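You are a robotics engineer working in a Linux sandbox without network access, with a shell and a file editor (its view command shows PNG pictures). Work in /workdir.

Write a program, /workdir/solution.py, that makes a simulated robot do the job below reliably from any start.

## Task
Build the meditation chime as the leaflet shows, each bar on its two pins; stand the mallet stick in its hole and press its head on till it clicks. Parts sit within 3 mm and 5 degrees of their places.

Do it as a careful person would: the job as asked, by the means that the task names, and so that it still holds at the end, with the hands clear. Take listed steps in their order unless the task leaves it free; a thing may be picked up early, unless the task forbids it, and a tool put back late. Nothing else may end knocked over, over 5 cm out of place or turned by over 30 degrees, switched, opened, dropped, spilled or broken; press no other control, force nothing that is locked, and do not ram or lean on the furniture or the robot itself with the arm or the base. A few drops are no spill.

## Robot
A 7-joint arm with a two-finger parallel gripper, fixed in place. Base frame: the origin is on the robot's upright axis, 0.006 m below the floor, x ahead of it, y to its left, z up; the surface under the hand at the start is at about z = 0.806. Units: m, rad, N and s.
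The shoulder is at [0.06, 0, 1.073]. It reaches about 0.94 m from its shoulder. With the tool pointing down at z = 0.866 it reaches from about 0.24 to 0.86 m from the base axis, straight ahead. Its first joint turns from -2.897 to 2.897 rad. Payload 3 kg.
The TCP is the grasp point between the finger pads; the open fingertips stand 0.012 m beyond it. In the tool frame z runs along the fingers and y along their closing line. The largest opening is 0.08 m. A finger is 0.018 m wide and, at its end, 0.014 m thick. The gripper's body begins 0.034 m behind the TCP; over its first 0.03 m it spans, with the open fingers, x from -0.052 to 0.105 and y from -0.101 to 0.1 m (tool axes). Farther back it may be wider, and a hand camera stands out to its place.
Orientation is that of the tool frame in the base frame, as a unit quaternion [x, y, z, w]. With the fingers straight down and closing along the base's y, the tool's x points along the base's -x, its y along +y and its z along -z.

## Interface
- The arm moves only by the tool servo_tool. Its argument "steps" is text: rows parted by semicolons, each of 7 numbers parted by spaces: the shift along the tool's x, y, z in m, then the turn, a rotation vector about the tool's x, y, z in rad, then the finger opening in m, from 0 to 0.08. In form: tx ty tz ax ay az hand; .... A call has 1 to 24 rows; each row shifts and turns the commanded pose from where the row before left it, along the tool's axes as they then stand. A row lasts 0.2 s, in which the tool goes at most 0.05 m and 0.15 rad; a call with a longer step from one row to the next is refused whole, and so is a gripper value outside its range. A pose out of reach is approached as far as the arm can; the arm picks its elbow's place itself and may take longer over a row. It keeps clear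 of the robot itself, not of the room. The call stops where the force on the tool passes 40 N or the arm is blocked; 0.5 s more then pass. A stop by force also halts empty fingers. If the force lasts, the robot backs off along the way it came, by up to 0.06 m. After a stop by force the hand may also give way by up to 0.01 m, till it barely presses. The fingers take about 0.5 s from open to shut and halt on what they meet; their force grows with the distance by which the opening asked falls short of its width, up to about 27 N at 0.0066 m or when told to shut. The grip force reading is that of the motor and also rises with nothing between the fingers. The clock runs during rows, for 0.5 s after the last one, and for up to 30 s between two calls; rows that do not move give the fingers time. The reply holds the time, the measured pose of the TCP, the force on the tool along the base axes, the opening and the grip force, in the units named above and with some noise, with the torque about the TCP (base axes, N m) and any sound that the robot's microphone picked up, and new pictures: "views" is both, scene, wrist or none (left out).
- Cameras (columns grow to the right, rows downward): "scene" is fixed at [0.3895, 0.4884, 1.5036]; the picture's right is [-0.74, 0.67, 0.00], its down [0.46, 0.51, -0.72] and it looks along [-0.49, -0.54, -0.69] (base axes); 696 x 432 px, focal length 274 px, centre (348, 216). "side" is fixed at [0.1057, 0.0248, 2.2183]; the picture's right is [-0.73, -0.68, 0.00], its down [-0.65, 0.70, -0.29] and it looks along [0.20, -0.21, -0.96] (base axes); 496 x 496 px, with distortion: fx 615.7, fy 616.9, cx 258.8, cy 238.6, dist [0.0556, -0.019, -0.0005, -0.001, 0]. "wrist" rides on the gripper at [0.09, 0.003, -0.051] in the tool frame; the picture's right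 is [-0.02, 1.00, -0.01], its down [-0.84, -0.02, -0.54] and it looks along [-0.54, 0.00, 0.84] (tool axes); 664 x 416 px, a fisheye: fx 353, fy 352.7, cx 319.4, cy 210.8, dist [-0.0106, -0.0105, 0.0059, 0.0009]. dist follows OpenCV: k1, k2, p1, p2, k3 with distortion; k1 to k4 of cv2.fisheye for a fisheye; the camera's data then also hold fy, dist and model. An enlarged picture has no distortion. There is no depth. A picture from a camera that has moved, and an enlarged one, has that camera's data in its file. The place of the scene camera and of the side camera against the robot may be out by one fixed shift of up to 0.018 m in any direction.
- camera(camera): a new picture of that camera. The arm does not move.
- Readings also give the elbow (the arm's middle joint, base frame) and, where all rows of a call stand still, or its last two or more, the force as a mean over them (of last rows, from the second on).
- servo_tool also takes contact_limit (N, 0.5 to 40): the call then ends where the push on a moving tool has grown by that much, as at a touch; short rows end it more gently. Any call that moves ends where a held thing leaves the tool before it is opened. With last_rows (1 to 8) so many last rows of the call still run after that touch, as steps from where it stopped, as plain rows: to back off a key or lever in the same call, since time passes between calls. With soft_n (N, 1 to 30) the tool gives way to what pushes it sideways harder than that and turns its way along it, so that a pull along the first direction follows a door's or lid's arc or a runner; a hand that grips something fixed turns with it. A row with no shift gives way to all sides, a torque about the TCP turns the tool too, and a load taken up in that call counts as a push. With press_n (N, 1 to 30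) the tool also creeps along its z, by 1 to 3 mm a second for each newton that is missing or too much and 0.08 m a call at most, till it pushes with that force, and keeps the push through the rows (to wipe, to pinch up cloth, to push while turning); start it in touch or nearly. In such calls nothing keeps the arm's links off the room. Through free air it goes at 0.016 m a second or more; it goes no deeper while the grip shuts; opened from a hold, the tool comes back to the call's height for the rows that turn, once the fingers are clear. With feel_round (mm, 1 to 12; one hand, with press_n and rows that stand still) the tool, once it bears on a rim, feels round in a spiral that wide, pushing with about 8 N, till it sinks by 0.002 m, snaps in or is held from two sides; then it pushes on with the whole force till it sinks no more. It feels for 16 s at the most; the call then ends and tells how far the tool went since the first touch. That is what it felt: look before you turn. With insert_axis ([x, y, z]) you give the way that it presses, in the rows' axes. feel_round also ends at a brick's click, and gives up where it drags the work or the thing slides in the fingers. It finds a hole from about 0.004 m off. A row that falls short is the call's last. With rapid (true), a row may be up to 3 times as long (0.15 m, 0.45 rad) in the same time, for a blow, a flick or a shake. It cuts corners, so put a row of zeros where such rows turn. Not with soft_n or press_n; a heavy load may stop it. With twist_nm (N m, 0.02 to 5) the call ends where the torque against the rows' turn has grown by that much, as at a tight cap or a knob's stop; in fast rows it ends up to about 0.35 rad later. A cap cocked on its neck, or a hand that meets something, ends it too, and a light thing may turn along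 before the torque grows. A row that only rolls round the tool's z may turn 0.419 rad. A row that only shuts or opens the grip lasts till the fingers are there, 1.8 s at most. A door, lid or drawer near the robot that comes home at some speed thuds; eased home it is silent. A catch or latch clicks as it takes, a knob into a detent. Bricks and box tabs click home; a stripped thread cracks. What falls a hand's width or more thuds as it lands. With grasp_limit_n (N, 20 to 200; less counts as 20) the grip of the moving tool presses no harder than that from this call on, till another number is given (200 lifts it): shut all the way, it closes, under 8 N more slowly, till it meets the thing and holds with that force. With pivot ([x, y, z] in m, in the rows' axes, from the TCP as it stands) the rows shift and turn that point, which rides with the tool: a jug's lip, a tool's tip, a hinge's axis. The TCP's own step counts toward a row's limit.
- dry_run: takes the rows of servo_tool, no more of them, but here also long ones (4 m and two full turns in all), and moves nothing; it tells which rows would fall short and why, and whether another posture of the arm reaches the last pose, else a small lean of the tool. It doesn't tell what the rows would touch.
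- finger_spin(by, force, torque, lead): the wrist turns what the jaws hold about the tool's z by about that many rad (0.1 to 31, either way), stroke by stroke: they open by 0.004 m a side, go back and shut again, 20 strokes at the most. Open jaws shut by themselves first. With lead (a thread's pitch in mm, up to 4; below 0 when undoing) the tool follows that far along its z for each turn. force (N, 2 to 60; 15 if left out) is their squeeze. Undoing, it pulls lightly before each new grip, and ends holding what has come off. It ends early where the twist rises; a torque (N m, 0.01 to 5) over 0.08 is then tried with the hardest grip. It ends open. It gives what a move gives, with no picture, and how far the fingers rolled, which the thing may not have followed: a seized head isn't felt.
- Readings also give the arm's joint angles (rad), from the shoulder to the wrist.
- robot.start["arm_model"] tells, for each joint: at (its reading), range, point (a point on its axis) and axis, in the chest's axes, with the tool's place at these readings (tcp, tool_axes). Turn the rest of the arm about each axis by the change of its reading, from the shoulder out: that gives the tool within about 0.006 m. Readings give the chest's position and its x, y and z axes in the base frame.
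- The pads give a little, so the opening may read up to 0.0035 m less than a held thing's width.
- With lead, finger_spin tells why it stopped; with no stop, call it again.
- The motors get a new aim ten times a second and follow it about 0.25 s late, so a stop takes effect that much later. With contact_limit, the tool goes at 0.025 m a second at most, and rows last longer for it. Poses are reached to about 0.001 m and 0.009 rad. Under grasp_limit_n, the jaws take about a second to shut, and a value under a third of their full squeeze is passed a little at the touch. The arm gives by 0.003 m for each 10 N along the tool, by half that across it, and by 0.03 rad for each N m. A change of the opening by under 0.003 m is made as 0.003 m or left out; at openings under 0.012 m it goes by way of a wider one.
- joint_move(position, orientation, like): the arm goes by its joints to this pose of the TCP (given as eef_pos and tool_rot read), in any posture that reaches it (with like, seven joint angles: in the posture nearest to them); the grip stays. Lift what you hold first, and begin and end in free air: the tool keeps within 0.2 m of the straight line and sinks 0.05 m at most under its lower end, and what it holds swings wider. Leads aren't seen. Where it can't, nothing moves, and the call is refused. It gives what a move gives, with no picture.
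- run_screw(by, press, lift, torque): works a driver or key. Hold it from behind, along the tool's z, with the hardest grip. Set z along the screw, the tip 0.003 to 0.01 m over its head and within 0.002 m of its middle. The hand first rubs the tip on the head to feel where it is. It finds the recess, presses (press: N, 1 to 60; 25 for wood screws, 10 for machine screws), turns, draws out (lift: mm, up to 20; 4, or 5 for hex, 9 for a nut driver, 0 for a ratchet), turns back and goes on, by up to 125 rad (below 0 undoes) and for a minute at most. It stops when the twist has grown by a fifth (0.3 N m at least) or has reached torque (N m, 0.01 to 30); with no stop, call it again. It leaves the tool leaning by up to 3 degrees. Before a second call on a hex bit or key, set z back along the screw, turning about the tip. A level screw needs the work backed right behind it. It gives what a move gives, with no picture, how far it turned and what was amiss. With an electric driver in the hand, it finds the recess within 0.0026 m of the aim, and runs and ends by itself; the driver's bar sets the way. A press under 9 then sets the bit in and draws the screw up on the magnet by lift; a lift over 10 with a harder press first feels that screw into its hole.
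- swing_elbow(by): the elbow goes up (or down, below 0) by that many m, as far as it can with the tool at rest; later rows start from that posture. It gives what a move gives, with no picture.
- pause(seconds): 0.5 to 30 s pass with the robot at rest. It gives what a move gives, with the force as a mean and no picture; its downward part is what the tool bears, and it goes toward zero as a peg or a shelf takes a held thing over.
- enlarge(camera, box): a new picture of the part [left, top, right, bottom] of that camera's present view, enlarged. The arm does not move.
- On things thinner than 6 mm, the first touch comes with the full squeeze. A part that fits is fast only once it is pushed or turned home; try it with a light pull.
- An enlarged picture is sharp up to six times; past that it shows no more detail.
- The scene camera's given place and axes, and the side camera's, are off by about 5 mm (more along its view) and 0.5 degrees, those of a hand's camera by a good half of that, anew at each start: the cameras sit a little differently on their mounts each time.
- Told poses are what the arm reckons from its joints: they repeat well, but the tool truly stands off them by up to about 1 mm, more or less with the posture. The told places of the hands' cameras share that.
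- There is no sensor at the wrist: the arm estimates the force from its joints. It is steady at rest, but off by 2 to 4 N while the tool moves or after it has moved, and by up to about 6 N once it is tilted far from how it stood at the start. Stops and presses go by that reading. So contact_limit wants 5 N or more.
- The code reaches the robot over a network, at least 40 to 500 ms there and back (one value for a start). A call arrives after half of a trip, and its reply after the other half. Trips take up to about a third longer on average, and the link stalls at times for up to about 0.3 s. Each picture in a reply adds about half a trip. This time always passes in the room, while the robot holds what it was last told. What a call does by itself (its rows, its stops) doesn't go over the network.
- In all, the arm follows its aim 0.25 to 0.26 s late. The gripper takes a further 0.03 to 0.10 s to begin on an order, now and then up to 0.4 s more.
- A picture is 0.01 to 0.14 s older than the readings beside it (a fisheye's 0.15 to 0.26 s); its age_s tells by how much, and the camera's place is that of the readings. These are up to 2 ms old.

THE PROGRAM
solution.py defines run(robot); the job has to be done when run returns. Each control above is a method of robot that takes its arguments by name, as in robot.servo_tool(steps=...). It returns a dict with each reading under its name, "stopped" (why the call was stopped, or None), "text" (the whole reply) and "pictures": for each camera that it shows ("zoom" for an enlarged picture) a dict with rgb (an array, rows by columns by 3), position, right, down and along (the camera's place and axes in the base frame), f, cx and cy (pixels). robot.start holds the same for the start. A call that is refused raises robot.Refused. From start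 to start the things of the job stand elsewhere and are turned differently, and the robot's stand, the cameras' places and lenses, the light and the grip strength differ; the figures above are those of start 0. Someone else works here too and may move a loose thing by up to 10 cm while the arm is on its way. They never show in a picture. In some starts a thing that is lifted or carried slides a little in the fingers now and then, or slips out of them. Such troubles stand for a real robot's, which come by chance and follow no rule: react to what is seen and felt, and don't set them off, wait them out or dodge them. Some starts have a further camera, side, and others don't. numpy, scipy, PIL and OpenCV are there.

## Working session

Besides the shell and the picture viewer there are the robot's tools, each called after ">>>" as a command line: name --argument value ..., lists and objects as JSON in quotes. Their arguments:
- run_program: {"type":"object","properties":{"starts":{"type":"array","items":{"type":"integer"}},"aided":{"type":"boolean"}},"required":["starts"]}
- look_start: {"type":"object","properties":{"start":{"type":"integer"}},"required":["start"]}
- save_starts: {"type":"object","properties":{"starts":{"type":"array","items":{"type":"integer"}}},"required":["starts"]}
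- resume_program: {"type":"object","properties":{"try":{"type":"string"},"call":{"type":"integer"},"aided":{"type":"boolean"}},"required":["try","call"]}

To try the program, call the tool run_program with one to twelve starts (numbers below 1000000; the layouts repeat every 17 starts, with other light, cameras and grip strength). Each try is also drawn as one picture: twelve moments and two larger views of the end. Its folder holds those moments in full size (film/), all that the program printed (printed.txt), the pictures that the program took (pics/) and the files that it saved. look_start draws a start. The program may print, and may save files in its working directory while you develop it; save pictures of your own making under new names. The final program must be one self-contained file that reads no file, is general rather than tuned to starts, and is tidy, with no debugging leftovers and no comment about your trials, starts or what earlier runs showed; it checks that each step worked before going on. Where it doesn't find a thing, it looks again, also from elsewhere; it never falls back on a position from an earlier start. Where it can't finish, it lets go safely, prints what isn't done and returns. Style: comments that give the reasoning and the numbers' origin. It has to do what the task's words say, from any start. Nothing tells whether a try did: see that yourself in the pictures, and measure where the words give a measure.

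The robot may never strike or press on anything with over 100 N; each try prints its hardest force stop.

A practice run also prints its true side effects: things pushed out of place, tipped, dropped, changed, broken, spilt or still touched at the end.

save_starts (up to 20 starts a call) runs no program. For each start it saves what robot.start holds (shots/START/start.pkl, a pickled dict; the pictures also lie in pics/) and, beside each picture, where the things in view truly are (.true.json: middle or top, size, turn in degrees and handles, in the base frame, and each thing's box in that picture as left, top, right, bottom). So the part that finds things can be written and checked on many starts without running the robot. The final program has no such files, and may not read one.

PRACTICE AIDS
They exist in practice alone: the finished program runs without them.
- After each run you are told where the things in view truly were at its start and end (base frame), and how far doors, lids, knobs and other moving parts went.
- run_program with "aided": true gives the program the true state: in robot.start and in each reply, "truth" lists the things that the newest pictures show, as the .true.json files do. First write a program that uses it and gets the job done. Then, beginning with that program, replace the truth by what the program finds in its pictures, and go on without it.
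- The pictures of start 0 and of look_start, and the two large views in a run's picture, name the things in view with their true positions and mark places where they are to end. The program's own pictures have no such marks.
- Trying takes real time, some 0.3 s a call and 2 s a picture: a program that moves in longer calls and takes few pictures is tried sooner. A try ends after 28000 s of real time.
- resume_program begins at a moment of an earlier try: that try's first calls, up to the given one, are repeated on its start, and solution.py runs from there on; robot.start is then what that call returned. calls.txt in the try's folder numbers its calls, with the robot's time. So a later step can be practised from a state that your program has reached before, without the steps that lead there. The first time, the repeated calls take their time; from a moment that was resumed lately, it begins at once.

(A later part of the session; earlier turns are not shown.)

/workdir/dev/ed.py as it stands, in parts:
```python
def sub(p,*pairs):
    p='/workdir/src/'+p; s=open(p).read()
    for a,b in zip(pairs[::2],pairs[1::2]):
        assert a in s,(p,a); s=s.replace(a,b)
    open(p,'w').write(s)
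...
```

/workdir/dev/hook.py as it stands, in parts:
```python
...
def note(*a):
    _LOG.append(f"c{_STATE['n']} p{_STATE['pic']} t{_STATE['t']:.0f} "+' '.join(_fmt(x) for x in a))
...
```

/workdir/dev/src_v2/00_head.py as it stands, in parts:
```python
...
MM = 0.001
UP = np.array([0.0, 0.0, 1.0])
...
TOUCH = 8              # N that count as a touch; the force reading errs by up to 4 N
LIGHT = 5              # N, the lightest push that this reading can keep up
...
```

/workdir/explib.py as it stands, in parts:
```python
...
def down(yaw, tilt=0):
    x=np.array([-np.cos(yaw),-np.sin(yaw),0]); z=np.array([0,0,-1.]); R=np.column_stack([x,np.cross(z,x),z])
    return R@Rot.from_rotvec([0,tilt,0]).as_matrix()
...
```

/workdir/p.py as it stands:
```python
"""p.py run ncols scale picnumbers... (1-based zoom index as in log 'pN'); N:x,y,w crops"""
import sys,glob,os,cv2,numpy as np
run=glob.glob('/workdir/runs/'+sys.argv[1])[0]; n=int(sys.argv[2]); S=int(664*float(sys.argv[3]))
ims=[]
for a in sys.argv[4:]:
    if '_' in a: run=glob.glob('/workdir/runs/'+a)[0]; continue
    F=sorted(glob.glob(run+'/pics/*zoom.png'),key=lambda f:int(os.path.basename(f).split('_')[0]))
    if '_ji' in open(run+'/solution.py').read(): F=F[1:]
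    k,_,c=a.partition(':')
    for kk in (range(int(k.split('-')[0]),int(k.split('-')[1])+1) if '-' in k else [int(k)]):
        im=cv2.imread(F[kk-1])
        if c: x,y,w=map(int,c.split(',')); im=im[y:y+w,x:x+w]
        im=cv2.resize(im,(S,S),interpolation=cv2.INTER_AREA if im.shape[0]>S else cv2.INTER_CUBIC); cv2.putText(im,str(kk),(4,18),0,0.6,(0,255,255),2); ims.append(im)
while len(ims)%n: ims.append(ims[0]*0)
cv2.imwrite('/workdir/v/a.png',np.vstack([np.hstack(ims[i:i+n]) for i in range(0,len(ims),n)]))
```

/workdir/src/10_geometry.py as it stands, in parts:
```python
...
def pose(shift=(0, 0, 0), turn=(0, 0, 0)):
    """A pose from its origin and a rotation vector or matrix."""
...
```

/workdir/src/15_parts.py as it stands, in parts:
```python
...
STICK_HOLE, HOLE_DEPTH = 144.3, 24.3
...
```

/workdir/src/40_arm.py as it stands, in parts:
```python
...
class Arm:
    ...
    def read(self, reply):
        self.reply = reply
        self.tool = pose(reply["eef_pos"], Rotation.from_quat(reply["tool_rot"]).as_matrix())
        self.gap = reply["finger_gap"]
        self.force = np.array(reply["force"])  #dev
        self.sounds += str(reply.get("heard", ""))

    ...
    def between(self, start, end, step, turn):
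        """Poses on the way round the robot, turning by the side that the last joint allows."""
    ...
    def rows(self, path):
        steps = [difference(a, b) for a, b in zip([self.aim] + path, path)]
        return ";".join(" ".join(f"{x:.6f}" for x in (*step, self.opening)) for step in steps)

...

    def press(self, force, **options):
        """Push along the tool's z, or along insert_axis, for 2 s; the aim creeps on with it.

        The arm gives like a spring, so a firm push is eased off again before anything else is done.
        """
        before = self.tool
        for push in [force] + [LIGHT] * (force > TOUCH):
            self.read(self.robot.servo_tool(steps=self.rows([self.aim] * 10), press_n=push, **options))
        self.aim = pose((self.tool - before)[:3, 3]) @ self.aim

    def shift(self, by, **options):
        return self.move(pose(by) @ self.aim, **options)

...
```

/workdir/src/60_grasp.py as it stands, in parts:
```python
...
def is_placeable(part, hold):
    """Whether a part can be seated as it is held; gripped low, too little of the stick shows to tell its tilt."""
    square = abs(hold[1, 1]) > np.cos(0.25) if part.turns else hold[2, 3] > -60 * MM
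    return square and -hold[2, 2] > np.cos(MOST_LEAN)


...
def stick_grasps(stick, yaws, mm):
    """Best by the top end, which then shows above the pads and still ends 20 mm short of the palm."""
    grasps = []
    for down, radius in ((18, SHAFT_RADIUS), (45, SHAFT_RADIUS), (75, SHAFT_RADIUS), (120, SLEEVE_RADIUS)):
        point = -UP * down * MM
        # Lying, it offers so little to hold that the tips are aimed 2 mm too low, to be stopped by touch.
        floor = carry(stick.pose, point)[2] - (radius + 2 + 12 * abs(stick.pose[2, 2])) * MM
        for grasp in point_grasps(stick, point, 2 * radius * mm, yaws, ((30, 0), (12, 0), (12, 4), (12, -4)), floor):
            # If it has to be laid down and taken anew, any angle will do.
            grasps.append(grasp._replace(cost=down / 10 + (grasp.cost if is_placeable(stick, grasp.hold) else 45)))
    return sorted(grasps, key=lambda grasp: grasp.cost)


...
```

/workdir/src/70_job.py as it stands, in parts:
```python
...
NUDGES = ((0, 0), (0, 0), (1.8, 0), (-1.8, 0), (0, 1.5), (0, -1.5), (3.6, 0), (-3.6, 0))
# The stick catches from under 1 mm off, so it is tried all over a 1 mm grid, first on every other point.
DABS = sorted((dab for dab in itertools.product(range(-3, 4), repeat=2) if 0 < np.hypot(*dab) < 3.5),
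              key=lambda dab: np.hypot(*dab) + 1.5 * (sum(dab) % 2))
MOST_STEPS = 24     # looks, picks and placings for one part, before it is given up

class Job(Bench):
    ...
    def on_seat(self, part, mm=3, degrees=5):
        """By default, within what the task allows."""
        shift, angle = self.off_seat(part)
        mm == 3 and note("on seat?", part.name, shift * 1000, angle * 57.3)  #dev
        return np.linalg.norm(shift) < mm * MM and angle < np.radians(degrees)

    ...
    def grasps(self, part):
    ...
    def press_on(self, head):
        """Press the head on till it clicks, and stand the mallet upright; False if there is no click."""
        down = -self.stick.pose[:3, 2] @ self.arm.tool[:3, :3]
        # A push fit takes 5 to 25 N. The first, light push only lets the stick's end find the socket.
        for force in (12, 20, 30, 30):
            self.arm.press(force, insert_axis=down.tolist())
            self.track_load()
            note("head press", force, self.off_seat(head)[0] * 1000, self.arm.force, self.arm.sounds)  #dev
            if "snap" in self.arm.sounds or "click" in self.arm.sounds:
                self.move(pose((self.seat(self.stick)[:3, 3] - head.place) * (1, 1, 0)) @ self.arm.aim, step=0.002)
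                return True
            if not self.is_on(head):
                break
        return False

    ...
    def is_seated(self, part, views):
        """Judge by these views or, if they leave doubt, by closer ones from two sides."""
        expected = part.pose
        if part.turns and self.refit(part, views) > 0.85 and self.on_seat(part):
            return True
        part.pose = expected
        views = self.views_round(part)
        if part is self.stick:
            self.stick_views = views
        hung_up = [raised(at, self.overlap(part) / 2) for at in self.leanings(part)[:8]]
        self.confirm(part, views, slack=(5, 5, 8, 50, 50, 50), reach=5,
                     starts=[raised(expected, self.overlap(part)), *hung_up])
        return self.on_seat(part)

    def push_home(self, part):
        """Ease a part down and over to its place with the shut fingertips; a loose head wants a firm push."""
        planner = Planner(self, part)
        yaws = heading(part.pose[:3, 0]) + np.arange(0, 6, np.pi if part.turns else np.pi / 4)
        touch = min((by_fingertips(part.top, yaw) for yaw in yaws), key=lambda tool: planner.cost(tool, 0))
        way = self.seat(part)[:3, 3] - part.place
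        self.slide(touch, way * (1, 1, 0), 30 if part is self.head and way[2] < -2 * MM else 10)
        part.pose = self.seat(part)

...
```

>>> run_program --starts '[38,30,32,33,26,22]'

```text
start 38: the program ran to its end; ended at 691 s after 385 calls; force stops 0; side effects: none; picture: runs/023_start38/film.png
truly, at the start (base frame, m): chime base middle [0.421, -0.02, 0.821], turned -92.0 degrees; pin bridge middle [0.593, -0.008, 0.821], turned 87.0 degrees; pin bridge middle [0.644, -0.004, 0.821], turned -100.0 degrees; chime bar middle [0.474, 0.407, 0.817], turned 71.0 degrees; chime bar middle [0.375, -0.311, 0.817], turned 101.0 degrees; chime bar middle [0.453, 0.297, 0.817], turned -94.0 degrees; chime bar middle [0.436, 0.216, 0.817], turned -83.0 degrees; chime bar middle [0.376, -0.232, 0.817], turned -104.0 degrees; chime bar middle [0.445, 0.337, 0.817], turned 84.0 degrees; chime bar middle [0.374, -0.409, 0.817], turned 102.0 degrees; chime bar middle [0.371, -0.358, 0.817], turned 90.0 degrees; mallet stick middle [0.611, -0.193, 0.88], turned 29.0 degrees; mallet head middle [0.638, 0.271, 0.808], turned 164.0 degrees; add key middle [0.578, -0.383, 0.854], slid to -0.0 (shut 0.0, open 0.002); bar board middle [0.382, -0.333, 0.804], turned -93.0 degrees; start key middle [0.576, -0.423, 0.854], slid to -0.0 (shut 0.0, open 0.002)
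truly, at the end (base frame, m): chime base middle [0.421, -0.02, 0.821], turned -92.0 degrees; pin bridge middle [0.386, -0.006, 0.851], turned 92.0 degrees; pin bridge middle [0.458, -0.008, 0.851], turned -95.0 degrees; chime bar middle [0.425, 0.114, 0.858], turned 88.0 degrees; chime bar middle [0.424, 0.081, 0.858], turned 89.0 degrees; chime bar middle [0.424, 0.045, 0.858], turned -91.0 degrees; chime bar middle [0.422, 0.011, 0.858], turned -92.0 degrees; chime bar middle [0.421, -0.023, 0.858], turned -91.0 degrees; chime bar middle [0.42, -0.059, 0.858], turned 89.0 degrees; chime bar middle [0.419, -0.094, 0.858], turned 88.0 degrees; chime bar middle [0.418, -0.129, 0.858], turned 88.0 degrees; mallet stick middle [0.417, -0.168, 0.883], turned 25.0 degrees; mallet head middle [0.417, -0.168, 0.961], turned 100.0 degrees; bar board middle [0.382, -0.333, 0.804], turned -93.0 degrees; add key middle [0.578, -0.383, 0.854], slid to -0.0 (shut 0.0, open 0.002); bridge board middle [0.621, -0.01, 0.81], turned -93.0 degrees
truly, parts that move: add key slides from 0 (shut) to 2 (open) mm: -0 at the start, -0 to -0 on the way, -0 at the end; start key slides from 0 (shut) to 2 (open) mm: -0 at the start, -0 to -0 on the way, -0 at the end; middle bench drawer slides from 0 (shut) to 360 (open) mm: 0 at the start, 0 to 0 on the way, 0 at the end; mat spray trigger turns from 0 (shut) to 20 (open) degrees: -0 at the start, -0 to -0 on the way, -0 at the end
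The chime is built, and the mallet stands in its hole with its head on.

start 30: the program ran to its end; ended at 941 s after 497 calls; force stops 0; side effects: none; picture: runs/023_start30/film.png
truly, at the start (base frame, m): chime base middle [0.534, 0.177, 0.824], turned -79.0 degrees; pin bridge middle [0.706, 0.246, 0.825], turned 88.0 degrees; pin bridge middle [0.762, 0.231, 0.825], turned 95.0 degrees; chime bar middle [0.475, 0.592, 0.82], turned -103.0 degrees; chime bar middle [0.568, -0.23, 0.82], turned 107.0 degrees; chime bar middle [0.538, -0.171, 0.82], turned 88.0 degrees; chime bar middle [0.534, -0.133, 0.82], turned 87.0 degrees; chime bar middle [0.491, 0.477, 0.82], turned -78.0 degrees; chime bar middle [0.511, 0.404, 0.82], turned 82.0 degrees; chime bar middle [0.508, 0.533, 0.82], turned -83.0 degrees; chime bar middle [0.527, -0.053, 0.82], turned -80.0 degrees; mallet stick middle [0.756, 0.064, 0.887], turned -75.0 degrees; mallet head middle [0.681, 0.435, 0.82], turned -100.0 degrees; bridge board middle [0.736, 0.236, 0.813], turned -86.0 degrees; bar board middle [0.495, 0.511, 0.807], turned -83.0 degrees
truly, at the end (base frame, m): chime base middle [0.534, 0.177, 0.824], turned -79.0 degrees; pin bridge middle [0.493, 0.184, 0.856], turned 104.0 degrees; pin bridge middle [0.569, 0.199, 0.856], turned 98.0 degrees; chime bar middle [0.507, 0.317, 0.864], turned -79.0 degrees; chime bar middle [0.514, 0.281, 0.864], turned 101.0 degrees; chime bar middle [0.52, 0.245, 0.864], turned 101.0 degrees; chime bar middle [0.528, 0.209, 0.864], turned 101.0 degrees; chime bar middle [0.535, 0.174, 0.864], turned -79.0 degrees; chime bar middle [0.542, 0.138, 0.864], turned 101.0 degrees; chime bar middle [0.548, 0.103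, 0.864], turned -79.0 degrees; chime bar middle [0.556, 0.066, 0.864], turned -79.0 degrees; mallet stick middle [0.563, 0.025, 0.89], turned -95.0 degrees; mallet head middle [0.563, 0.025, 0.972], turned -117.0 degrees; bridge board middle [0.736, 0.236, 0.813], turned -86.0 degrees; bar board middle [0.548, -0.149, 0.807], turned -86.0 degrees; add key middle [0.728, -0.148, 0.857], slid to -0.0 (shut 0.0, open 0.002)
truly, parts that move: middle bench drawer slides from 0 (shut) to 360 (open) mm: 0 at the start, 0 to 0 on the way, 0 at the end; add key slides from 0 (shut) to 2 (open) mm: -0 at the start, -0 to -0 on the way, -0 at the end; start key slides from 0 (shut) to 2 (open) mm: -0 at the start, -0 to -0 on the way, -0 at the end; mat spray trigger turns from 0 (shut) to 20 (open) degrees: -0 at the start, -0 to -0 on the way, -0 at the end; clear key slides from 0 (shut) to 2 (open) mm: -0 at the start, -0 to -0 on the way, -0 at the end
The chime is built, and the mallet stands in its hole with its head on.

start 32: the program ran to its end; ended at 674 s after 401 calls; force stops 0; side effects: none; picture: runs/023_start32/film.png
truly, at the start (base frame, m): chime base middle [0.397, 0.46, 0.825], turned -53.0 degrees; pin bridge middle [0.5, 0.592, 0.826], turned 145.0 degrees; pin bridge middle [0.532, 0.647, 0.826], turned -45.0 degrees; chime bar middle [0.136, 0.651, 0.82], turned 152.0 degrees; chime bar middle [0.6, 0.233, 0.82], turned -35.0 degrees; chime bar middle [0.191, 0.603, 0.82], turned 152.0 degrees; chime bar middle [0.041, 0.733, 0.82], turned 128.0 degrees; chime bar middle [0.685, 0.16, 0.82], turned -29.0 degrees; chime bar middle [0.544, 0.295, 0.82], turned 142.0 degrees; chime bar middle [0.08, 0.691, 0.82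], turned 128.0 degrees; chime bar middle [0.641, 0.206, 0.82], turned 147.0 degrees; mallet stick middle [0.639, 0.495, 0.888], turned -151.0 degrees; mallet head middle [0.325, 0.707, 0.82], turned 157.0 degrees; bar board middle [0.119, 0.677, 0.807], turned -41.0 degrees
truly, at the end (base frame, m): chime base middle [0.397, 0.46, 0.825], turned -53.0 degrees; pin bridge middle [0.357, 0.448, 0.857], turned -50.0 degrees; pin bridge middle [0.419, 0.494, 0.857], turned -56.0 degrees; chime bar middle [0.312, 0.575, 0.865], turned 127.0 degrees; chime bar middle [0.333, 0.545, 0.865], turned -53.0 degrees; chime bar middle [0.355, 0.515, 0.865], turned 127.0 degrees; chime bar middle [0.376, 0.486, 0.865], turned 127.0 degrees; chime bar middle [0.399, 0.456, 0.865], turned -53.0 degrees; chime bar middle [0.422, 0.427, 0.865], turned 127.0 degrees; chime bar middle [0.442, 0.398, 0.865], turned 127.0 degrees; chime bar middle [0.465, 0.368, 0.865], turned 126.0 degrees; mallet stick middle [0.491, 0.335, 0.891], turned -151.0 degrees; mallet head middle [0.491, 0.335, 0.974], turned 133.0 degrees; bar board middle [0.628, 0.229, 0.807], turned -41.0 degrees; add key middle [0.74, 0.354, 0.857], slid to -0.0 (shut 0.0, open 0.002); bridge board middle [0.512, 0.61, 0.814], turned -42.0 degrees
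truly, parts that move: middle bench drawer slides from 0 (shut) to 360 (open) mm: 0 at the start, 0 to 0 on the way, 0 at the end; add key slides from 0 (shut) to 2 (open) mm: -0 at the start, -0 to -0 on the way, -0 at the end; start key slides from 0 (shut) to 2 (open) mm: -0 at the start, -0 to -0 on the way, -0 at the end; clear key slides from 0 (shut) to 2 (open) mm: -0 at the start, -0 to -0 on the way, -0 at the end; mat spray trigger turns from 0 (shut) to 20 (open) degrees: -0 at the start, -0 to -0 on the way, -0 at the end
The chime is built, and the mallet stands in its hole with its head on.

start 33: the program ran to its end; ended at 878 s after 409 calls; force stops 0; side effects: none; picture: runs/023_start33/film.png
truly, at the start (base frame, m): chime base middle [0.49, 0.14, 0.834], turned -84.0 degrees; pin bridge middle [0.671, 0.166, 0.835], turned 81.0 degrees; pin bridge middle [0.729, 0.212, 0.835], turned -105.0 degrees; chime bar middle [0.525, 0.598, 0.831], turned 67.0 degrees; chime bar middle [0.514, 0.464, 0.831], turned -106.0 degrees; chime bar middle [0.459, -0.138, 0.831], turned -80.0 degrees; chime bar middle [0.48, -0.301, 0.831], turned 114.0 degrees; chime bar middle [0.501, 0.392, 0.831], turned 77.0 degrees; chime bar middle [0.53, 0.508, 0.831], turned -107.0 degrees; chime bar middle [0.446, -0.094, 0.831], turned -68.0 degrees; chime bar middle [0.465, -0.233, 0.831], turned 80.0 degrees; mallet stick middle [0.664, -0.055, 0.896], turned 139.0 degrees; mallet head middle [0.689, 0.337, 0.83], turned 167.0 degrees; bar board middle [0.463, -0.189, 0.818], turned -79.0 degrees; add key middle [0.646, -0.2, 0.867], slid to -0.0 (shut 0.0, open 0.002); start key middle [0.645, -0.24, 0.867], slid to -0.0 (shut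 0.0, open 0.002)
truly, at the end (base frame, m): chime base middle [0.49, 0.14, 0.834], turned -84.0 degrees; pin bridge middle [0.451, 0.15, 0.865], turned 100.0 degrees; pin bridge middle [0.525, 0.158, 0.865], turned -87.0 degrees; chime bar middle [0.475, 0.279, 0.872], turned 96.0 degrees; chime bar middle [0.478, 0.243, 0.872], turned -84.0 degrees; chime bar middle [0.483, 0.208, 0.872], turned -84.0 degrees; chime bar middle [0.486, 0.171, 0.872], turned 96.0 degrees; chime bar middle [0.49, 0.137, 0.872], turned 96.0 degrees; chime bar middle [0.494, 0.102, 0.872], turned -84.0 degrees; chime bar middle [0.498, 0.066, 0.872], turned -84.0 degrees; chime bar middle [0.501, 0.03, 0.872], turned 96.0 degrees; mallet stick middle [0.507, -0.01, 0.899], turned 138.0 degrees; mallet head middle [0.507, -0.011, 0.979], turned 147.0 degrees; bridge board middle [0.696, 0.143, 0.823], turned -94.0 degrees; add key middle [0.646, -0.2, 0.867], slid to -0.0 (shut 0.0, open 0.002); bar board middle [0.462, -0.188, 0.818], turned -79.0 degrees
truly, parts that move: add key slides from 0 (shut) to 2 (open) mm: -0 at the start, -0 to -0 on the way, -0 at the end; start key slides from 0 (shut) to 2 (open) mm: -0 at the start, -0 to -0 on the way, -0 at the end; middle bench drawer slides from 0 (shut) to 360 (open) mm: 0 at the start, 0 to 0 on the way, 0 at the end; mat spray trigger turns from 0 (shut) to 20 (open) degrees: -0 at the start, -0 to -0 on the way, -0 at the end; clear key slides from 0 (shut) to 2 (open) mm: -0 at the start, -0 to -0 on the way, -0 at the end
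The chime is built, and the mallet stands in its hole with its head on.

start 26: the program ran to its end; ended at 1774 s after 1166 calls; force stops 0; side effects: none; picture: runs/023_start26/film.png
truly, at the start (base frame, m): chime base middle [0.376, 0.104, 0.822], turned -93.0 degrees; pin bridge middle [0.598, 0.158, 0.823], turned 79.0 degrees; pin bridge middle [0.632, 0.138, 0.823], turned 79.0 degrees; chime bar middle [0.404, -0.2, 0.818], turned -83.0 degrees; chime bar middle [0.414, 0.399, 0.818], turned 85.0 degrees; chime bar middle [0.396, -0.159, 0.818], turned -92.0 degrees; chime bar middle [0.41, -0.321, 0.818], turned 101.0 degrees; chime bar middle [0.423, 0.502, 0.818], turned -102.0 degrees; chime bar middle [0.408, 0.321, 0.818], turned -108.0 degrees; chime bar middle [0.387, -0.267, 0.818], turned -101.0 degrees; chime bar middle [0.4, 0.456, 0.818], turned -80.0 degrees; mallet stick middle [0.618, -0.044, 0.879], turned 122.0 degrees; mallet head middle [0.538, 0.161, 0.81], turned -83.0 degrees; bar board middle [0.403, -0.237, 0.807], turned -92.0 degrees; clear key middle [0.579, -0.346, 0.858], slid to -0.0 (shut 0.0, open 0.002); start key middle [0.58, -0.306, 0.858], slid to -0.0 (shut 0.0, open 0.002)
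truly, at the end (base frame, m): chime base middle [0.376, 0.104, 0.822], turned -93.0 degrees; pin bridge middle [0.342, 0.119, 0.851], turned 90.0 degrees; pin bridge middle [0.41, 0.115, 0.851], turned 83.0 degrees; chime bar middle [0.383, 0.23, 0.857], turned -93.0 degrees; chime bar middle [0.381, 0.198, 0.857], turned 86.0 degrees; chime bar middle [0.379, 0.166, 0.857], turned -93.0 degrees; chime bar middle [0.377, 0.134, 0.857], turned 87.0 degrees; chime bar middle [0.376, 0.101, 0.857], turned -93.0 degrees; chime bar middle [0.373, 0.069, 0.857], turned -94.0 degrees; chime bar middle [0.371, 0.036, 0.857], turned -94.0 degrees; chime bar middle [0.369, 0.003, 0.857], turned -93.0 degrees; mallet stick middle [0.367, -0.035, 0.881], turned 106.0 degrees; mallet head middle [0.367, -0.035, 0.955], turned -82.0 degrees; bar board middle [0.403, -0.237, 0.807], turned -92.0 degrees; bridge board middle [0.621, 0.149, 0.812], turned -92.0 degrees
truly, parts that move: clear key slides from 0 (shut) to 2 (open) mm: -0 at the start, -0 to -0 on the way, -0 at the end; start key slides from 0 (shut) to 2 (open) mm: -0 at the start, -0 to -0 on the way, -0 at the end; middle bench drawer slides from 0 (shut) to 360 (open) mm: -0 at the start, -0 to -0 on the way, -0 at the end; add key slides from 0 (shut) to 2 (open) mm: -0 at the start, -0 to -0 on the way, -0 at the end; mat spray trigger turns from 0 (shut) to 20 (open) degrees: -0 at the start, -0 to -0 on the way, -0 at the end
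The chime is built, and the mallet stands in its hole with its head on.

start 22: the program ran to its end; ended at 1504 s after 812 calls; force stops 0; side effects: none; picture: runs/023_start22/film.png
truly, at the start (base frame, m): chime base middle [0.411, 0.385, 0.82], turned -45.0 degrees; pin bridge middle [0.518, 0.459, 0.821], turned 131.0 degrees; pin bridge middle [0.554, 0.522, 0.821], turned 130.0 degrees; chime bar middle [0.169, 0.593, 0.816], turned 132.0 degrees; chime bar middle [0.08, 0.692, 0.816], turned 136.0 degrees; chime bar middle [0.595, 0.173, 0.816], turned 134.0 degrees; chime bar middle [0.678, 0.061, 0.816], turned -47.0 degrees; chime bar middle [0.554, 0.212, 0.816], turned 151.0 degrees; chime bar middle [0.64, 0.124, 0.816], turned 145.0 degrees; chime bar middle [0.206, 0.543, 0.816], turned 131.0 degrees; chime bar middle [0.147, 0.655, 0.816], turned -65.0 degrees; mallet stick middle [0.637, 0.351, 0.879], turned 18.0 degrees; mallet head middle [0.427, 0.801, 0.808], turned 95.0 degrees; bar board middle [0.155, 0.621, 0.804], turned -49.0 degrees
truly, at the end (base frame, m): chime base middle [0.411, 0.385, 0.82], turned -45.0 degrees; pin bridge middle [0.377, 0.369, 0.85], turned 139.0 degrees; pin bridge middle [0.427, 0.42, 0.85], turned 132.0 degrees; chime bar middle [0.317, 0.478, 0.857], turned 136.0 degrees; chime bar middle [0.341, 0.454, 0.857], turned 136.0 degrees; chime bar middle [0.365, 0.43, 0.857], turned 135.0 degrees; chime bar middle [0.389, 0.406, 0.857], turned -45.0 degrees; chime bar middle [0.414, 0.382, 0.857], turned 135.0 degrees; chime bar middle [0.439, 0.358, 0.857], turned 136.0 degrees; chime bar middle [0.462, 0.334, 0.857], turned 135.0 degrees; chime bar middle [0.487, 0.309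, 0.857], turned -45.0 degrees; mallet stick middle [0.515, 0.283, 0.882], turned 62.0 degrees; mallet head middle [0.515, 0.283, 0.959], turned 46.0 degrees; bridge board middle [0.545, 0.491, 0.81], turned -51.0 degrees; bar board middle [0.616, 0.127, 0.804], turned -47.0 degrees; add key middle [0.756, 0.229, 0.855], slid to -0.0 (shut 0.0, open 0.002)
truly, parts that move: middle bench drawer slides from 0 (shut) to 360 (open) mm: 0 at the start, 0 to 0 on the way, 0 at the end; add key slides from 0 (shut) to 2 (open) mm: -0 at the start, -0 to -0 on the way, -0 at the end; start key slides from 0 (shut) to 2 (open) mm: -0 at the start, -0 to -0 on the way, -0 at the end; mat spray trigger turns from 0 (shut) to 20 (open) degrees: -0 at the start, -0 to -0 on the way, -0 at the end; clear key slides from 0 (shut) to 2 (open) mm: -0 at the start, -0 to -0 on the way, -0 at the end
The chime is built, and the mallet stands in its hole with its head on.
```

```bash
cd /workdir; cp -r src dev/src_v3; cat > T <<'E'
#!/bin/bash
# T runprefix: only the parts that didn't go plainly
for d in runs/$1_*; do ./S $(basename $d) | grep -vE '^p[0-9]+ \w+: g[0-9]+ L( P[0-9.]+)* =[0-2]\.[0-9]$' | sed -E 's/( L){4,}/ L+/g; s/\.00//g' | cut -c1-${2:-400}; done
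E
chmod +x T; for d in runs/023_*; do ./S $(basename $d) | grep -vE '^p[0-9]+ \w+: g[0-9]+ L( P[0-9.]+)* =[0-2]\.[0-9]$' | cut -c1-700; done
```

```text
#023_start22
p82 stick: g2 L =3.2 g2 L =3.1 g2 L L =3.1 g2 L =3.0 g2 L =3.1 g2 L =3.4 g2 L =3.1 g2 L =3.1 g2 L =3.1 g2 L =3.0
p182 head: !p187:hand's way !p192:hand's way !p197:hand's way !p202:hand's way !p207:hand's way !p212:hand's way !p217:hand's way g314 L P12 P20 =1.8
p228 review: =1.2 =1.4 =0.6 =0.3 =0.6 =0.6 =0.5 =1.2 =1.6
#023_start26
p82 stick: g2 L =3.3 g5 L =3.1 g5 L L =3.8 g5 L L L L L L L L L L L L L L L L L L L L L L L L L L L L L L L L L L L L L L L L L L L L L L L L L L L L L L L L L L L L L L L L L L L L L L L L L L L L L L L L L L L L L L L L L L L L L L L L L L L L L L L L L L L L L L L L L L L L L L L L L L L L L L L =3.1 g5 L L =2.9
p149 review: =1.3 =1.2 =1.3 =0.3 =0.3 =0.7 =1.0 =0.6 =1.2
#023_start30
p46 yellow: slidep47 g3 L =0.6
p53 green: g2 L =3.0 =1.0
p67 blue: slidep68 !p69:blue bar isn't blu+ g7 L =0.9
p80 purple: g5 !p82:purple bar slipped pur+ !p89:hand's way g13 !p93:purple bar slipped pur+ g13 L =0.5
p110 stick: g2 L L =2.2
p120 head: g1 L P12 P20 P30 P30 =7.8 slidep132 =0.9
p136 review: =0.9 =1.3 =0.6 =1.3 =0.6 =0.5 =0.6 =0.5 =0.9
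#023_start32
p82 stick: g5 L L L L =1.1
p103 review: =1.0 =0.5 =0.2 =0.8 =0.6 =0.9 =0.6 =0.8 =1.4
#023_start33
p22 bridge: g3 !p24:bridge slipped bri? bri+ g2 L =0.9
p65 teal: slidep66 g2 L =0.7
p111 review: =0.2 =0.9 =0.2 =0.8 =0.4 =0.7 =0.5 =1.1 =0.7
#023_start38
p103 review: =1.1 =0.5 =0.9 =0.7 =0.8 =0.3 =0.4 =0.7 =0.4
```

```bash
cd /workdir && ./P 023_start30 125 136 | grep -v "travel\|settled" | cut -c1-150; echo; grep -E "on seat\? stick" runs/023_start{22,26}/log.txt | cut -c25-110;  grep -E "lowered|in hand|refit stick|is on" runs/023_start26/log.txt | awk '{split($2,a,"p"); if (a[2]>=112 && a[2]<=122) print}' | cut -c1-100 | awk 'NR<16 || NR%6==0'
```

```text
p125 refit head 0.99 [0.2 -0.1 0.2 -0.0 -0.0 0.0] 
p125 at grasp [-0.3 -0.5 -0.0 1.1 2.6 -3.1] [-0.6 -2.0 1.5] 46.40
p125 gripped 28.40 30.09 30.10 [-0.7 -2.1 1.5]
p125 place cost 0.06
p125 off aim [-1.6 -1.0 1.5 -1.2 -2.9 -6.9]
p126 refit head 0.93 [-0.7 0.6 0.6 -0.0 -0.0 -0.0] 
p126 in hand [-0.7 -0.2 5.0] [12.8 -0.8 -999.9]
p126 chime 0.89 [-0.2 0.5 -0.3 2.7 0.9 -0.6] 
p126 refit stick 0.94 [-0.1 0.2 0.1 -2.6 0.2 19.7] 
p127 refit head 1.00 [-0.2 0.2 -0.0 -0.0 0.0 -0.0] 
p127 in hand [-0.7 0.1 5.1] [12.8 -0.8 -999.9]
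p127 chime 0.88 [0.1 -0.3 0.3 -1.7 0.1 1.0] 
p127 refit stick 0.94 [0.1 0.1 0.6 1.0 1.0 21.4] 
p127 move ended row 10: touch [0.2 -0.9 -20.8 5.2 4.3 3.5] [-1.1 -1.4 0.6]
p127 lowered [0.9 0.3 8.8] [-1.1 -1.4 0.6]
p127 head press 12 [0.5 0.7 7.3] [-1.5 -1.1 5.1] 
p127 is on? [0.5 0.7 7.3] 0.00 0.00
p127 head press 20 [0.4 0.1 6.6] [0.2 -1.3 3.1] 
p127 is on? [0.4 0.1 6.6] 0.00 0.00
p127 head press 30 [0.3 0.4 5.9] [1.2 -2.3 5.0] 
p127 is on? [0.3 0.4 5.9] 0.00 0.00
p127 head press 30 [-0.1 0.6 5.8] [0.6 -2.6 5.7] 
p127 is on? [-0.1 0.6 5.8] 0.00 0.00
p128 refit head 0.96 [0.2 -0.2 -0.0 -0.0 0.0 0.0] 
p128 in hand [-0.7 -0.2 5.1] [12.8 -0.8 -999.9]
p128 chime 0.83 [-0.1 -0.0 -0.4 1.7 -0.1 -1.1] 
p128 refit stick 0.90 [-1.0 -0.9 0.3 1.3 -6.3 51.1] 
p128 is on? [1.4 2.0 5.9] 0.00 0.00
p132 refit head 1.00 [1.3 0.1 7.7 0.0 -0.0 -0.0] 
p132 on seat? head [1.3 0.1 7.7] 0.00
p132 move ended row 23: touch [-0.9 0.0 -5.0 4.4 0.8 -0.7] [-0.3 -0.7 2.1]
p132 touch True [0.8 -0.5 -0.1] [-0.3 1.3 -0.0]
p132   > servo_tool None {'heard': 'snap'} [-0.7, -0.6, 29.9] 0.00
p133 off aim [1.0 -0.1 3.5 -2.2 1.8 7.0]
p136 refit head 1.00 [0.6 -0.1 0.6 0.0 -0.0 -0.0] 
p136 on seat? head [0.6 -0.1 0.6] 0.00
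p136 ===== review

:c331 p92 t539 on seat? stick [1.4 0.4 -2.9] 0.10
:c360 p102 t594 on seat? stick [0.8 -0.0 -3.0] 0.17
:c396 p112 t656 on seat? stick [0.9 0.2 -3.0] 0.18
:c427 p122 t712 on seat? stick [1.1 -0.0 -2.8] 0.27
:c459 p132 t769 on seat? stick [0.9 -0.1 -3.0] 0.31
:c489 p142 t824 on seat? stick [1.5 0.3 -3.0] 0.19
:c518 p152 t878 on seat? stick [0.9 0.3 -3.0] 0.36
:c549 p162 t934 on seat? stick [1.0 0.4 -2.9] 0.16
:c579 p172 t988 on seat? stick [1.1 0.4 -2.9] 0.18
:c611 p182 t1045 on seat? stick [1.0 0.1 -2.8] 0.17
:c345 p92 t577 on seat? stick [1.4 0.3 -3.0] 0.19
:c380 p102 t641 on seat? stick [1.4 0.2 -2.8] 0.26
:c421 p112 t711 on seat? stick [1.7 0.6 -3.3] 0.19
:c1072 p128 t1596 on seat? stick [1.3 0.7 -2.7] 0.10
:c1113 p138 t1668 on seat? stick [1.3 0.4 -2.6] 0.07
c421 p112 t711 refit stick 0.96 [1.6 0.4 -3.3 2.9 -1.5 19.9] 
c427 p114 t724 refit stick 0.94 [-0.3 -0.2 0.6 0.5 -1.2 3.4] 
c429 p115 t727 refit stick 0.97 [-0.1 -0.3 -0.6 0.4 0.1 -13.8] 
c432 p116 t733 refit stick 0.95 [0.1 0.0 0.3 -0.0 0.7 0.0] 
c443 p117 t750 refit stick 0.94 [0.9 -1.0 -0.8 19.7 -10.5 0.0] 
c443 p117 t750 in hand [1.2 0.3 -12.1] [124.8 0.4 -992.2]
c445 p118 t752 refit stick 0.91 [0.2 -0.2 0.2 2.4 -1.3 0.0] 
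c445 p118 t752 in hand [1.2 0.0 -12.3] [127.2 -0.7 -991.9]
c450 p118 t759 lowered [-0.2 0.5 20.0] [1.1 1.7 2.5]
c454 p118 t765 lowered [1.0 -0.7 19.6] [-0.4 1.5 2.5]
c457 p118 t770 lowered [-1.2 -0.8 19.8] [0.6 1.3 2.4]
c460 p118 t774 lowered [1.1 1.4 19.6] [0.0 1.1 0.9]
c463 p118 t778 lowered [-1.4 1.5 19.6] [0.6 1.1 0.8]
c466 p118 t783 lowered [-0.2 -1.0 19.7] [1.9 1.3 1.9]
c469 p118 t788 lowered [1.9 1.0 19.5] [-0.4 1.6 2.7]
c482 p118 t806 lowered [0.3 0.3 19.7] [-0.1 1.3 1.9]
c512 p118 t846 lowered [1.7 2.4 19.4] [0.3 1.8 1.5]
c539 p118 t884 lowered [3.3 2.1 19.2] [0.3 -0.1 1.8]
c573 p118 t929 lowered [2.2 -0.7 19.1] [-0.3 0.0 0.6]
c600 p118 t967 lowered [0.7 -2.4 18.9] [-0.5 2.0 2.1]
c612 p119 t983 is on? [-2.5 1.3 20.2] 0.00 2.93
c634 p120 t1012 lowered [0.6 1.8 19.8] [-1.1 1.1 2.4]
c658 p120 t1046 lowered [-0.3 -1.2 19.8] [0.4 1.8 1.5]
c676 p120 t1073 lowered [1.0 2.0 19.5] [-0.3 1.6 0.7]
c705 p120 t1112 lowered [2.2 0.7 19.2] [-1.0 0.9 1.9]
c736 p120 t1154 lowered [1.4 -1.4 19.4] [0.9 0.2 1.4]
c772 p120 t1200 lowered [0.7 -2.5 19.5] [-0.9 1.4 1.8]
c792 p121 t1225 is on? [-2.8 2.0 20.6] 0.00 2.21
c808 p122 t1248 lowered [0.1 0.7 20.7] [-1.4 0.1 3.1]
c837 p122 t1286 lowered [-0.7 -1.1 20.8] [0.8 0.4 1.2]
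c872 p122 t1331 lowered [0.9 2.2 20.4] [0.6 1.2 1.9]
c904 p122 t1373 lowered [1.9 0.1 20.2] [0.6 0.9 1.6]
c937 p122 t1416 lowered [0.5 -1.7 19.9] [-0.1 0.2 0.9]
c968 p122 t1456 lowered [-1.0 -4.4 19.7] [0.1 0.6 2.2]
```

```bash
cd /workdir && grep -E "in hand|refit stick|is on|plan" runs/023_start26/log.txt | awk '{split($2,a,"p"); if (a[2]>=115 && a[2]<=134) print}' | cut -c1-100; for r in runs/01[2-7]_* runs/023_*; do echo $(basename $r) $(grep agree $r/log.txt | tail -1 | awk '{print $7}') $(grep "on seat? stick" $r/log.txt | tail -1 | cut -d' ' -f7-) $(grep "on seat? head" $r/log.txt | tail -1| cut -d' ' -f7-); done | awk 'NF>3'; sed -n 5,20p src/15_parts.py
```

```text
c429 p115 t727 refit stick 0.97 [-0.1 -0.3 -0.6 0.4 0.1 -13.8] 
c429 p115 t727 plan 5.35 5.33 [0.3 0.2 -14.0] [-4.6 -3.4 -57.0] -94.03 37.78
c432 p116 t733 refit stick 0.95 [0.1 0.0 0.3 -0.0 0.7 0.0] 
c443 p117 t750 refit stick 0.94 [0.9 -1.0 -0.8 19.7 -10.5 0.0] 
c443 p117 t750 in hand [1.2 0.3 -12.1] [124.8 0.4 -992.2]
c445 p118 t752 refit stick 0.91 [0.2 -0.2 0.2 2.4 -1.3 0.0] 
c445 p118 t752 in hand [1.2 0.0 -12.3] [127.2 -0.7 -991.9]
c612 p119 t983 refit stick 0.92 [-0.0 0.1 1.1 -31.9 30.3 0.0] 
c612 p119 t983 in hand [1.3 0.1 -13.4] [84.1 6.6 -996.4]
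c612 p119 t983 is on? [-2.5 1.3 20.2] 0.00 2.93
c615 p120 t987 refit stick 0.92 [0.1 -0.1 -0.1 1.5 4.9 0.0] 
c615 p120 t987 in hand [1.3 0.0 -13.3] [81.1 2.4 -996.7]
c792 p121 t1225 refit stick 0.89 [-0.2 0.3 1.2 -22.3 28.1 -0.0] 
c792 p121 t1225 in hand [1.4 0.4 -14.5] [45.3 3.3 -999.0]
c792 p121 t1225 is on? [-2.8 2.0 20.6] 0.00 2.21
c795 p122 t1229 refit stick 0.92 [0.4 -0.4 0.3 0.5 0.4 0.0] 
c795 p122 t1229 in hand [1.3 -0.2 -14.8] [45.3 2.7 -999.0]
c983 p123 t1475 refit stick 0.96 [-0.0 0.1 1.5 -32.1 41.9 -0.0] 
c983 p123 t1475 in hand [1.3 -0.1 -16.3] [-7.4 3.2 -1000.0]
c983 p123 t1475 is on? [-4.0 -0.2 21.3] 0.00 2.63
c986 p124 t1479 refit stick 0.95 [0.0 -0.0 0.1 1.8 -0.4 -0.0] 
c986 p124 t1479 in hand [1.3 -0.1 -16.4] [-6.1 2.0 -1000.0]
c1063 p125 t1580 refit stick 0.89 [-0.2 0.3 0.4 -11.8 8.7 -0.0] 
c1063 p125 t1580 in hand [1.3 0.2 -16.8] [-20.2 6.2 -999.8]
c1063 p125 t1580 is on? [3.3 2.6 -3.3] 0.00 0.64
c1072 p128 t1596 refit stick 0.97 [1.2 0.6 -2.7 0.7 -1.7 -4.3] 
c1077 p130 t1608 refit stick 0.93 [-0.2 -0.0 0.3 0.7 -0.8 7.3] 
c1077 p130 t1608 plan 5.19 2.33 [-0.0 -0.0 -14.0] [0.0 0.0 -57.3] -121.46 37.78
c1080 p131 t1613 refit stick 0.95 [-0.2 -0.5 -0.1 -0.4 -0.7 22.8] 
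c1080 p131 t1613 plan 5.38 2.33 [-0.0 -0.0 -14.0] [0.0 0.0 -57.3] -122.57 37.78
c1083 p132 t1619 refit stick 0.94 [-0.1 0.1 0.1 0.3 0.1 49.9] 
c1090 p133 t1632 refit stick 1.00 [0.1 -0.2 0.0 -0.6 -1.5 -0.0] 
c1090 p133 t1632 in hand [0.6 -0.2 -14.7] [-2.2 0.8 -1000.0]
c1092 p134 t1634 refit stick 0.97 [-0.1 0.2 0.1 -0.3 -3.5 0.0] 
c1092 p134 t1634 in hand [0.6 -0.0 -14.8] [1.2 1.5 -1000.0]
012_start0 966.16 [0.7 -0.1 -6.0] 0.99
013_start11 1004.38 [-0.0 0.0 -2.2] 0.19 [3.9 4.8 0.8] 0.00
013_start5 1010.21 [0.1 -0.0 -2.1] 0.42
014_start11 1004.25 [0.7 -1.1 -1.3] 0.32 [0.6 -0.1 0.8] 0.00
014_start5 1010.57 [0.7 -1.2 -0.7] 0.13
017_start12 966.99 [1.4 0.0 -1.7] 0.05 [0.4 -0.1 -0.1] 0.00
017_start14 960.52 [0.4 -0.2 -2.0] 0.27 [0.3 -0.7 0.3] 0.00
017_start2 995.27 [-0.2 -0.2 -2.5] 0.25 [-0.3 0.1 0.1] 0.00
023_start22 1015.89 [1.0 0.1 -2.8] 0.17 [0.3 -0.2 1.6] 0.00
023_start26 965.62 [1.3 0.4 -2.6] 0.07 [0.9 -0.7 0.5] 0.00
023_start30 1074.49 [1.0 -0.3 -1.9] 0.35 [0.8 -0.3 0.3] 0.00
023_start32 1073.89 [0.6 0.5 0.8] 0.50 [1.0 0.4 0.9] 0.00
023_start33 1046.01 [0.4 0.3 -1.7] 0.03 [0.2 0.4 0.6] 0.00
023_start38 1020.89 [-0.3 -0.2 -1.7] 0.20 [-0.1 -0.3 0.3] 0.00

PITCH = 34.0
FIRST_PIN = -132.3                          # along the base, from its middle
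DOWELS = ((-115.3, 41.4), (88.7, 29.8))     # one bridge's pair; the other's is mirrored
STICK_HOLE, HOLE_DEPTH = 144.3, 24.3
BASE_HEIGHT, DOWEL_HEIGHT = 36.0, 12.4
BRIDGE_HEIGHT, FELT_HEIGHT, PIN_HEIGHT = 17.7, 2.0, 16.2
BAR_THICKNESS = 7.9
STICK_LENGTH, SHAFT_RADIUS, SLEEVE_LENGTH, SLEEVE_RADIUS = 149.7, 4.03, 54.3, 5.5
HOLDER_HEIGHT = 19.5                        # the ring that the stick may stand in
HEAD_RADIUS, HEAD_FLAT = 14.0, 10.3         # the flat with the socket, below the centre
SOCKET_DEPTH, SOCKET_RADIUS = 13.0, 4.2
BOARD_HEIGHT, RAIL_HEIGHT = 8.0, 17.0       # what the loose parts lie on, over the bench

# The leaflet's order, longest bar first. A paint is a hue, its play (both in degrees)
# and a least saturation; it only guides the search, the length tells the bars apart.
```

```bash
cd /workdir && python3 - <<'E'
import sys; sys.path.insert(0,'dev')
from ed import *
sub('15_parts.py','STICK_HOLE, HOLE_DEPTH = 144.3, 24.3','STICK_HOLE, HOLE_DEPTH = 144.6, 24.3',
'HOLDER_HEIGHT = 19.5                        # the ring that the stick may stand in\n','')
between('70_job.py','# The stick catches from under','MOST_STEPS','''# The stick catches from under 1 mm off, so at each try it is also dabbed round the aim, in the motors' 1 mm steps.
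DABS = ((1, 1), (1, -1), (-1, -1), (-1, 1), (0, 2), (2, 0), (0, -2), (-2, 0), (0, 1), (1, 0), (0, -1), (-1, 0))
''')
sub('70_job.py','''        return self.on_seat(part)

    def push_home''','''        # Till its head is pressed on, the stick may lean and sit high in its hole.
        return self.on_seat(part, mm=6 if part is self.stick else 3)

    def push_home''',
'mm == 3 and note','mm < 9 and note',
'''        for force in (12, 20, 30, 30):
            self.arm.press(force, insert_axis=down.tolist())''','''        for force in (12, 20, 30, FIRM):
            self.arm.press(force, down)''',
'30 if part is self.head and','FIRM if part is self.head and')
sub('00_head.py','CREEP = ','FIRM = 36              # N for a push fit of 25 N, with friction and the reading\'s error\nCREEP = ')
between('40_arm.py','    def press(self','    def shift','''    def press(self, force, way=UP):
        """Push for 2 s along a way in the tool's axes; the aim creeps on with it.

        The arm gives like a spring, by 0.3 mm for each N. That makes what is asked beyond
        the 30 N of press_n, and is why a firm push is eased off before anything else is done.
        """
        before, still = self.tool, dict(steps=self.rows([self.aim] * 10), insert_axis=way.tolist())
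        self.read(self.robot.servo_tool(press_n=min(force, 30), **still))
        if force > 30:
            self.read(self.robot.servo_tool(steps=self.rows([self.aim @ pose(way * (force - 30) * 0.3 * MM)] * 6)))
            note("firm", self.force)  #dev
        if force > TOUCH:
            self.read(self.robot.servo_tool(press_n=LIGHT, **still))
        self.aim = pose((self.tool - before)[:3, 3]) @ self.aim

''')
sub('60_grasp.py','''            # If it has to be laid down and taken anew, any angle will do.
            grasps.append(grasp._replace(cost=down / 10 + (grasp.cost if is_placeable(stick, grasp.hold) else 45)))''',
'''            # Outside the pads' groove it creeps round. If it has to be laid down and taken anew, any angle will do.
            cost = grasp.cost + 8 * (-grasp.hold[2, 2] < 0.999) if is_placeable(stick, grasp.hold) else 53
            grasps.append(grasp._replace(cost=cost + down / 10))''')
E
./P 023_start22 182 226 | grep -E "plan|at grasp|move ended|SETB|gripped|socket" | cut -c1-120; python3 p.py 023_start22 3 0.6 183 184 185 186 187 222
```

```text
p185 plan 249.86 29.00 [9.2 -15.6 5.2] [25.6 19.8 -47.3] 108.43 72.44
p186 socket 0.00 50.70
p186 plan 239.12 32.00 [10.9 -14.6 5.2] [26.1 26.1 -43.8] 115.68 72.44
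p187 move ended row 3: touch [6.3 -0.4 -33.0 2.8 0.2 2.4] [0.3 0.4 -1.1]
p187 at grasp [6.1 -0.2 -32.3 0.4 3.3 0.4] [0.3 0.4 -1.1] 72.70
p187 SETBACK something is in the hand's way
p190 plan 244.01 29.00 [9.7 -15.3 5.2] [25.0 20.6 -47.3] 110.17 72.44
p191 socket 0.00 50.70
p191 plan 242.94 32.00 [10.9 -14.6 5.2] [26.1 26.1 -43.8] 115.65 72.44
p192 move ended row 5: touch [6.1 -0.1 -31.9 -0.7 -0.5 1.5] [-0.5 -0.1 -0.5]
p192 at grasp [6.7 0.2 -31.3 -3.8 3.6 -1.1] [-0.5 -0.1 -0.5] 72.70
p192 SETBACK something is in the hand's way
p195 plan 270.47 29.00 [9.4 -15.5 5.2] [25.3 20.1 -47.3] 109.04 72.44
p196 socket 0.00 50.70
p196 plan 258.92 32.00 [10.9 -14.6 5.2] [26.1 26.1 -43.8] 115.66 72.44
p197 move ended row 7: touch [5.1 -0.4 -28.5 -4.7 3.3 1.3] [0.1 0.7 -1.0]
p197 at grasp [5.1 -0.4 -28.5 -4.7 3.3 1.3] [0.1 0.7 -1.0] 72.70
p197 SETBACK something is in the hand's way
p200 plan 280.15 29.00 [9.3 -15.6 5.2] [25.5 19.9 -47.3] 108.66 72.44
p201 socket 0.00 50.70
p201 plan 280.72 29.00 [9.2 -15.7 5.2] [25.7 19.7 -47.3] 108.13 72.44
p202 move ended row 12: touch [3.0 -0.3 -19.1 -2.5 -0.9 -5.0] [0.5 -0.6 -1.9]
p202 at grasp [3.4 -0.3 -19.7 -2.5 -0.9 -5.0] [0.5 -0.6 -1.9] 72.70
p202 SETBACK something is in the hand's way
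p205 plan 280.77 29.00 [9.8 -15.3 5.2] [24.9 20.7 -47.3] 110.37 72.44
p206 socket 0.00 50.70
p206 plan 283.48 32.00 [10.9 -14.6 5.2] [26.1 26.1 -43.8] 115.68 72.44
p207 move ended row 10: touch [4.6 0.4 -24.7 -1.3 -2.5 -1.4] [0.0 0.4 0.1]
p207 at grasp [4.5 -0.2 -23.3 -1.3 -2.5 -1.4] [0.0 0.4 0.1] 72.70
p207 SETBACK something is in the hand's way
p210 plan 306.18 32.00 [10.8 -14.6 5.2] [26.2 26.0 -43.8] 115.44 72.44
p211 socket 0.00 50.70
p211 plan 289.79 32.00 [10.9 -14.6 5.2] [26.1 26.1 -43.8] 115.67 72.44
p212 move ended row 11: touch [4.2 0.3 -22.3 -8.7 -2.5 -1.5] [0.5 0.4 -0.4]
p212 at grasp [5.0 -0.0 -21.7 -8.1 -3.3 -1.1] [0.5 0.4 -0.4] 72.70
p212 SETBACK something is in the hand's way
p215 plan 311.76 29.00 [9.3 -15.6 5.2] [25.5 20.0 -47.3] 108.72 72.44
p216 socket 0.00 50.70
p216 plan 303.87 32.00 [10.9 -14.6 5.2] [26.1 26.1 -43.8] 115.66 72.44
p217 move ended row 13: touch [2.9 0.1 -20.2 -9.3 0.8 -2.3] [0.5 0.3 -1.1]
p217 at grasp [3.2 -0.3 -19.9 -9.3 0.8 -2.3] [0.5 0.3 -1.1] 72.70
p217 SETBACK something is in the hand's way
p220 plan 308.82 32.00 [10.4 -14.9 5.2] [26.9 25.3 -43.8] 113.87 72.44
p221 socket 0.00 50.70
p221 plan 314.29 21.50 [1.0 -3.6 5.2] [19.7 25.7 -47.3] 122.30 42.44
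p222 at grasp [1.0 0.4 -1.4 0.3 -1.8 4.1] [0.8 -0.6 -1.2] 42.70
p222 gripped 26.60 28.44 42.00 [0.6 -0.3 -1.4]
p224 move ended row 11: touch [10.9 0.2 -15.0 1.2 -3.6 0.1] [-0.8 -1.0 -0.3]
```

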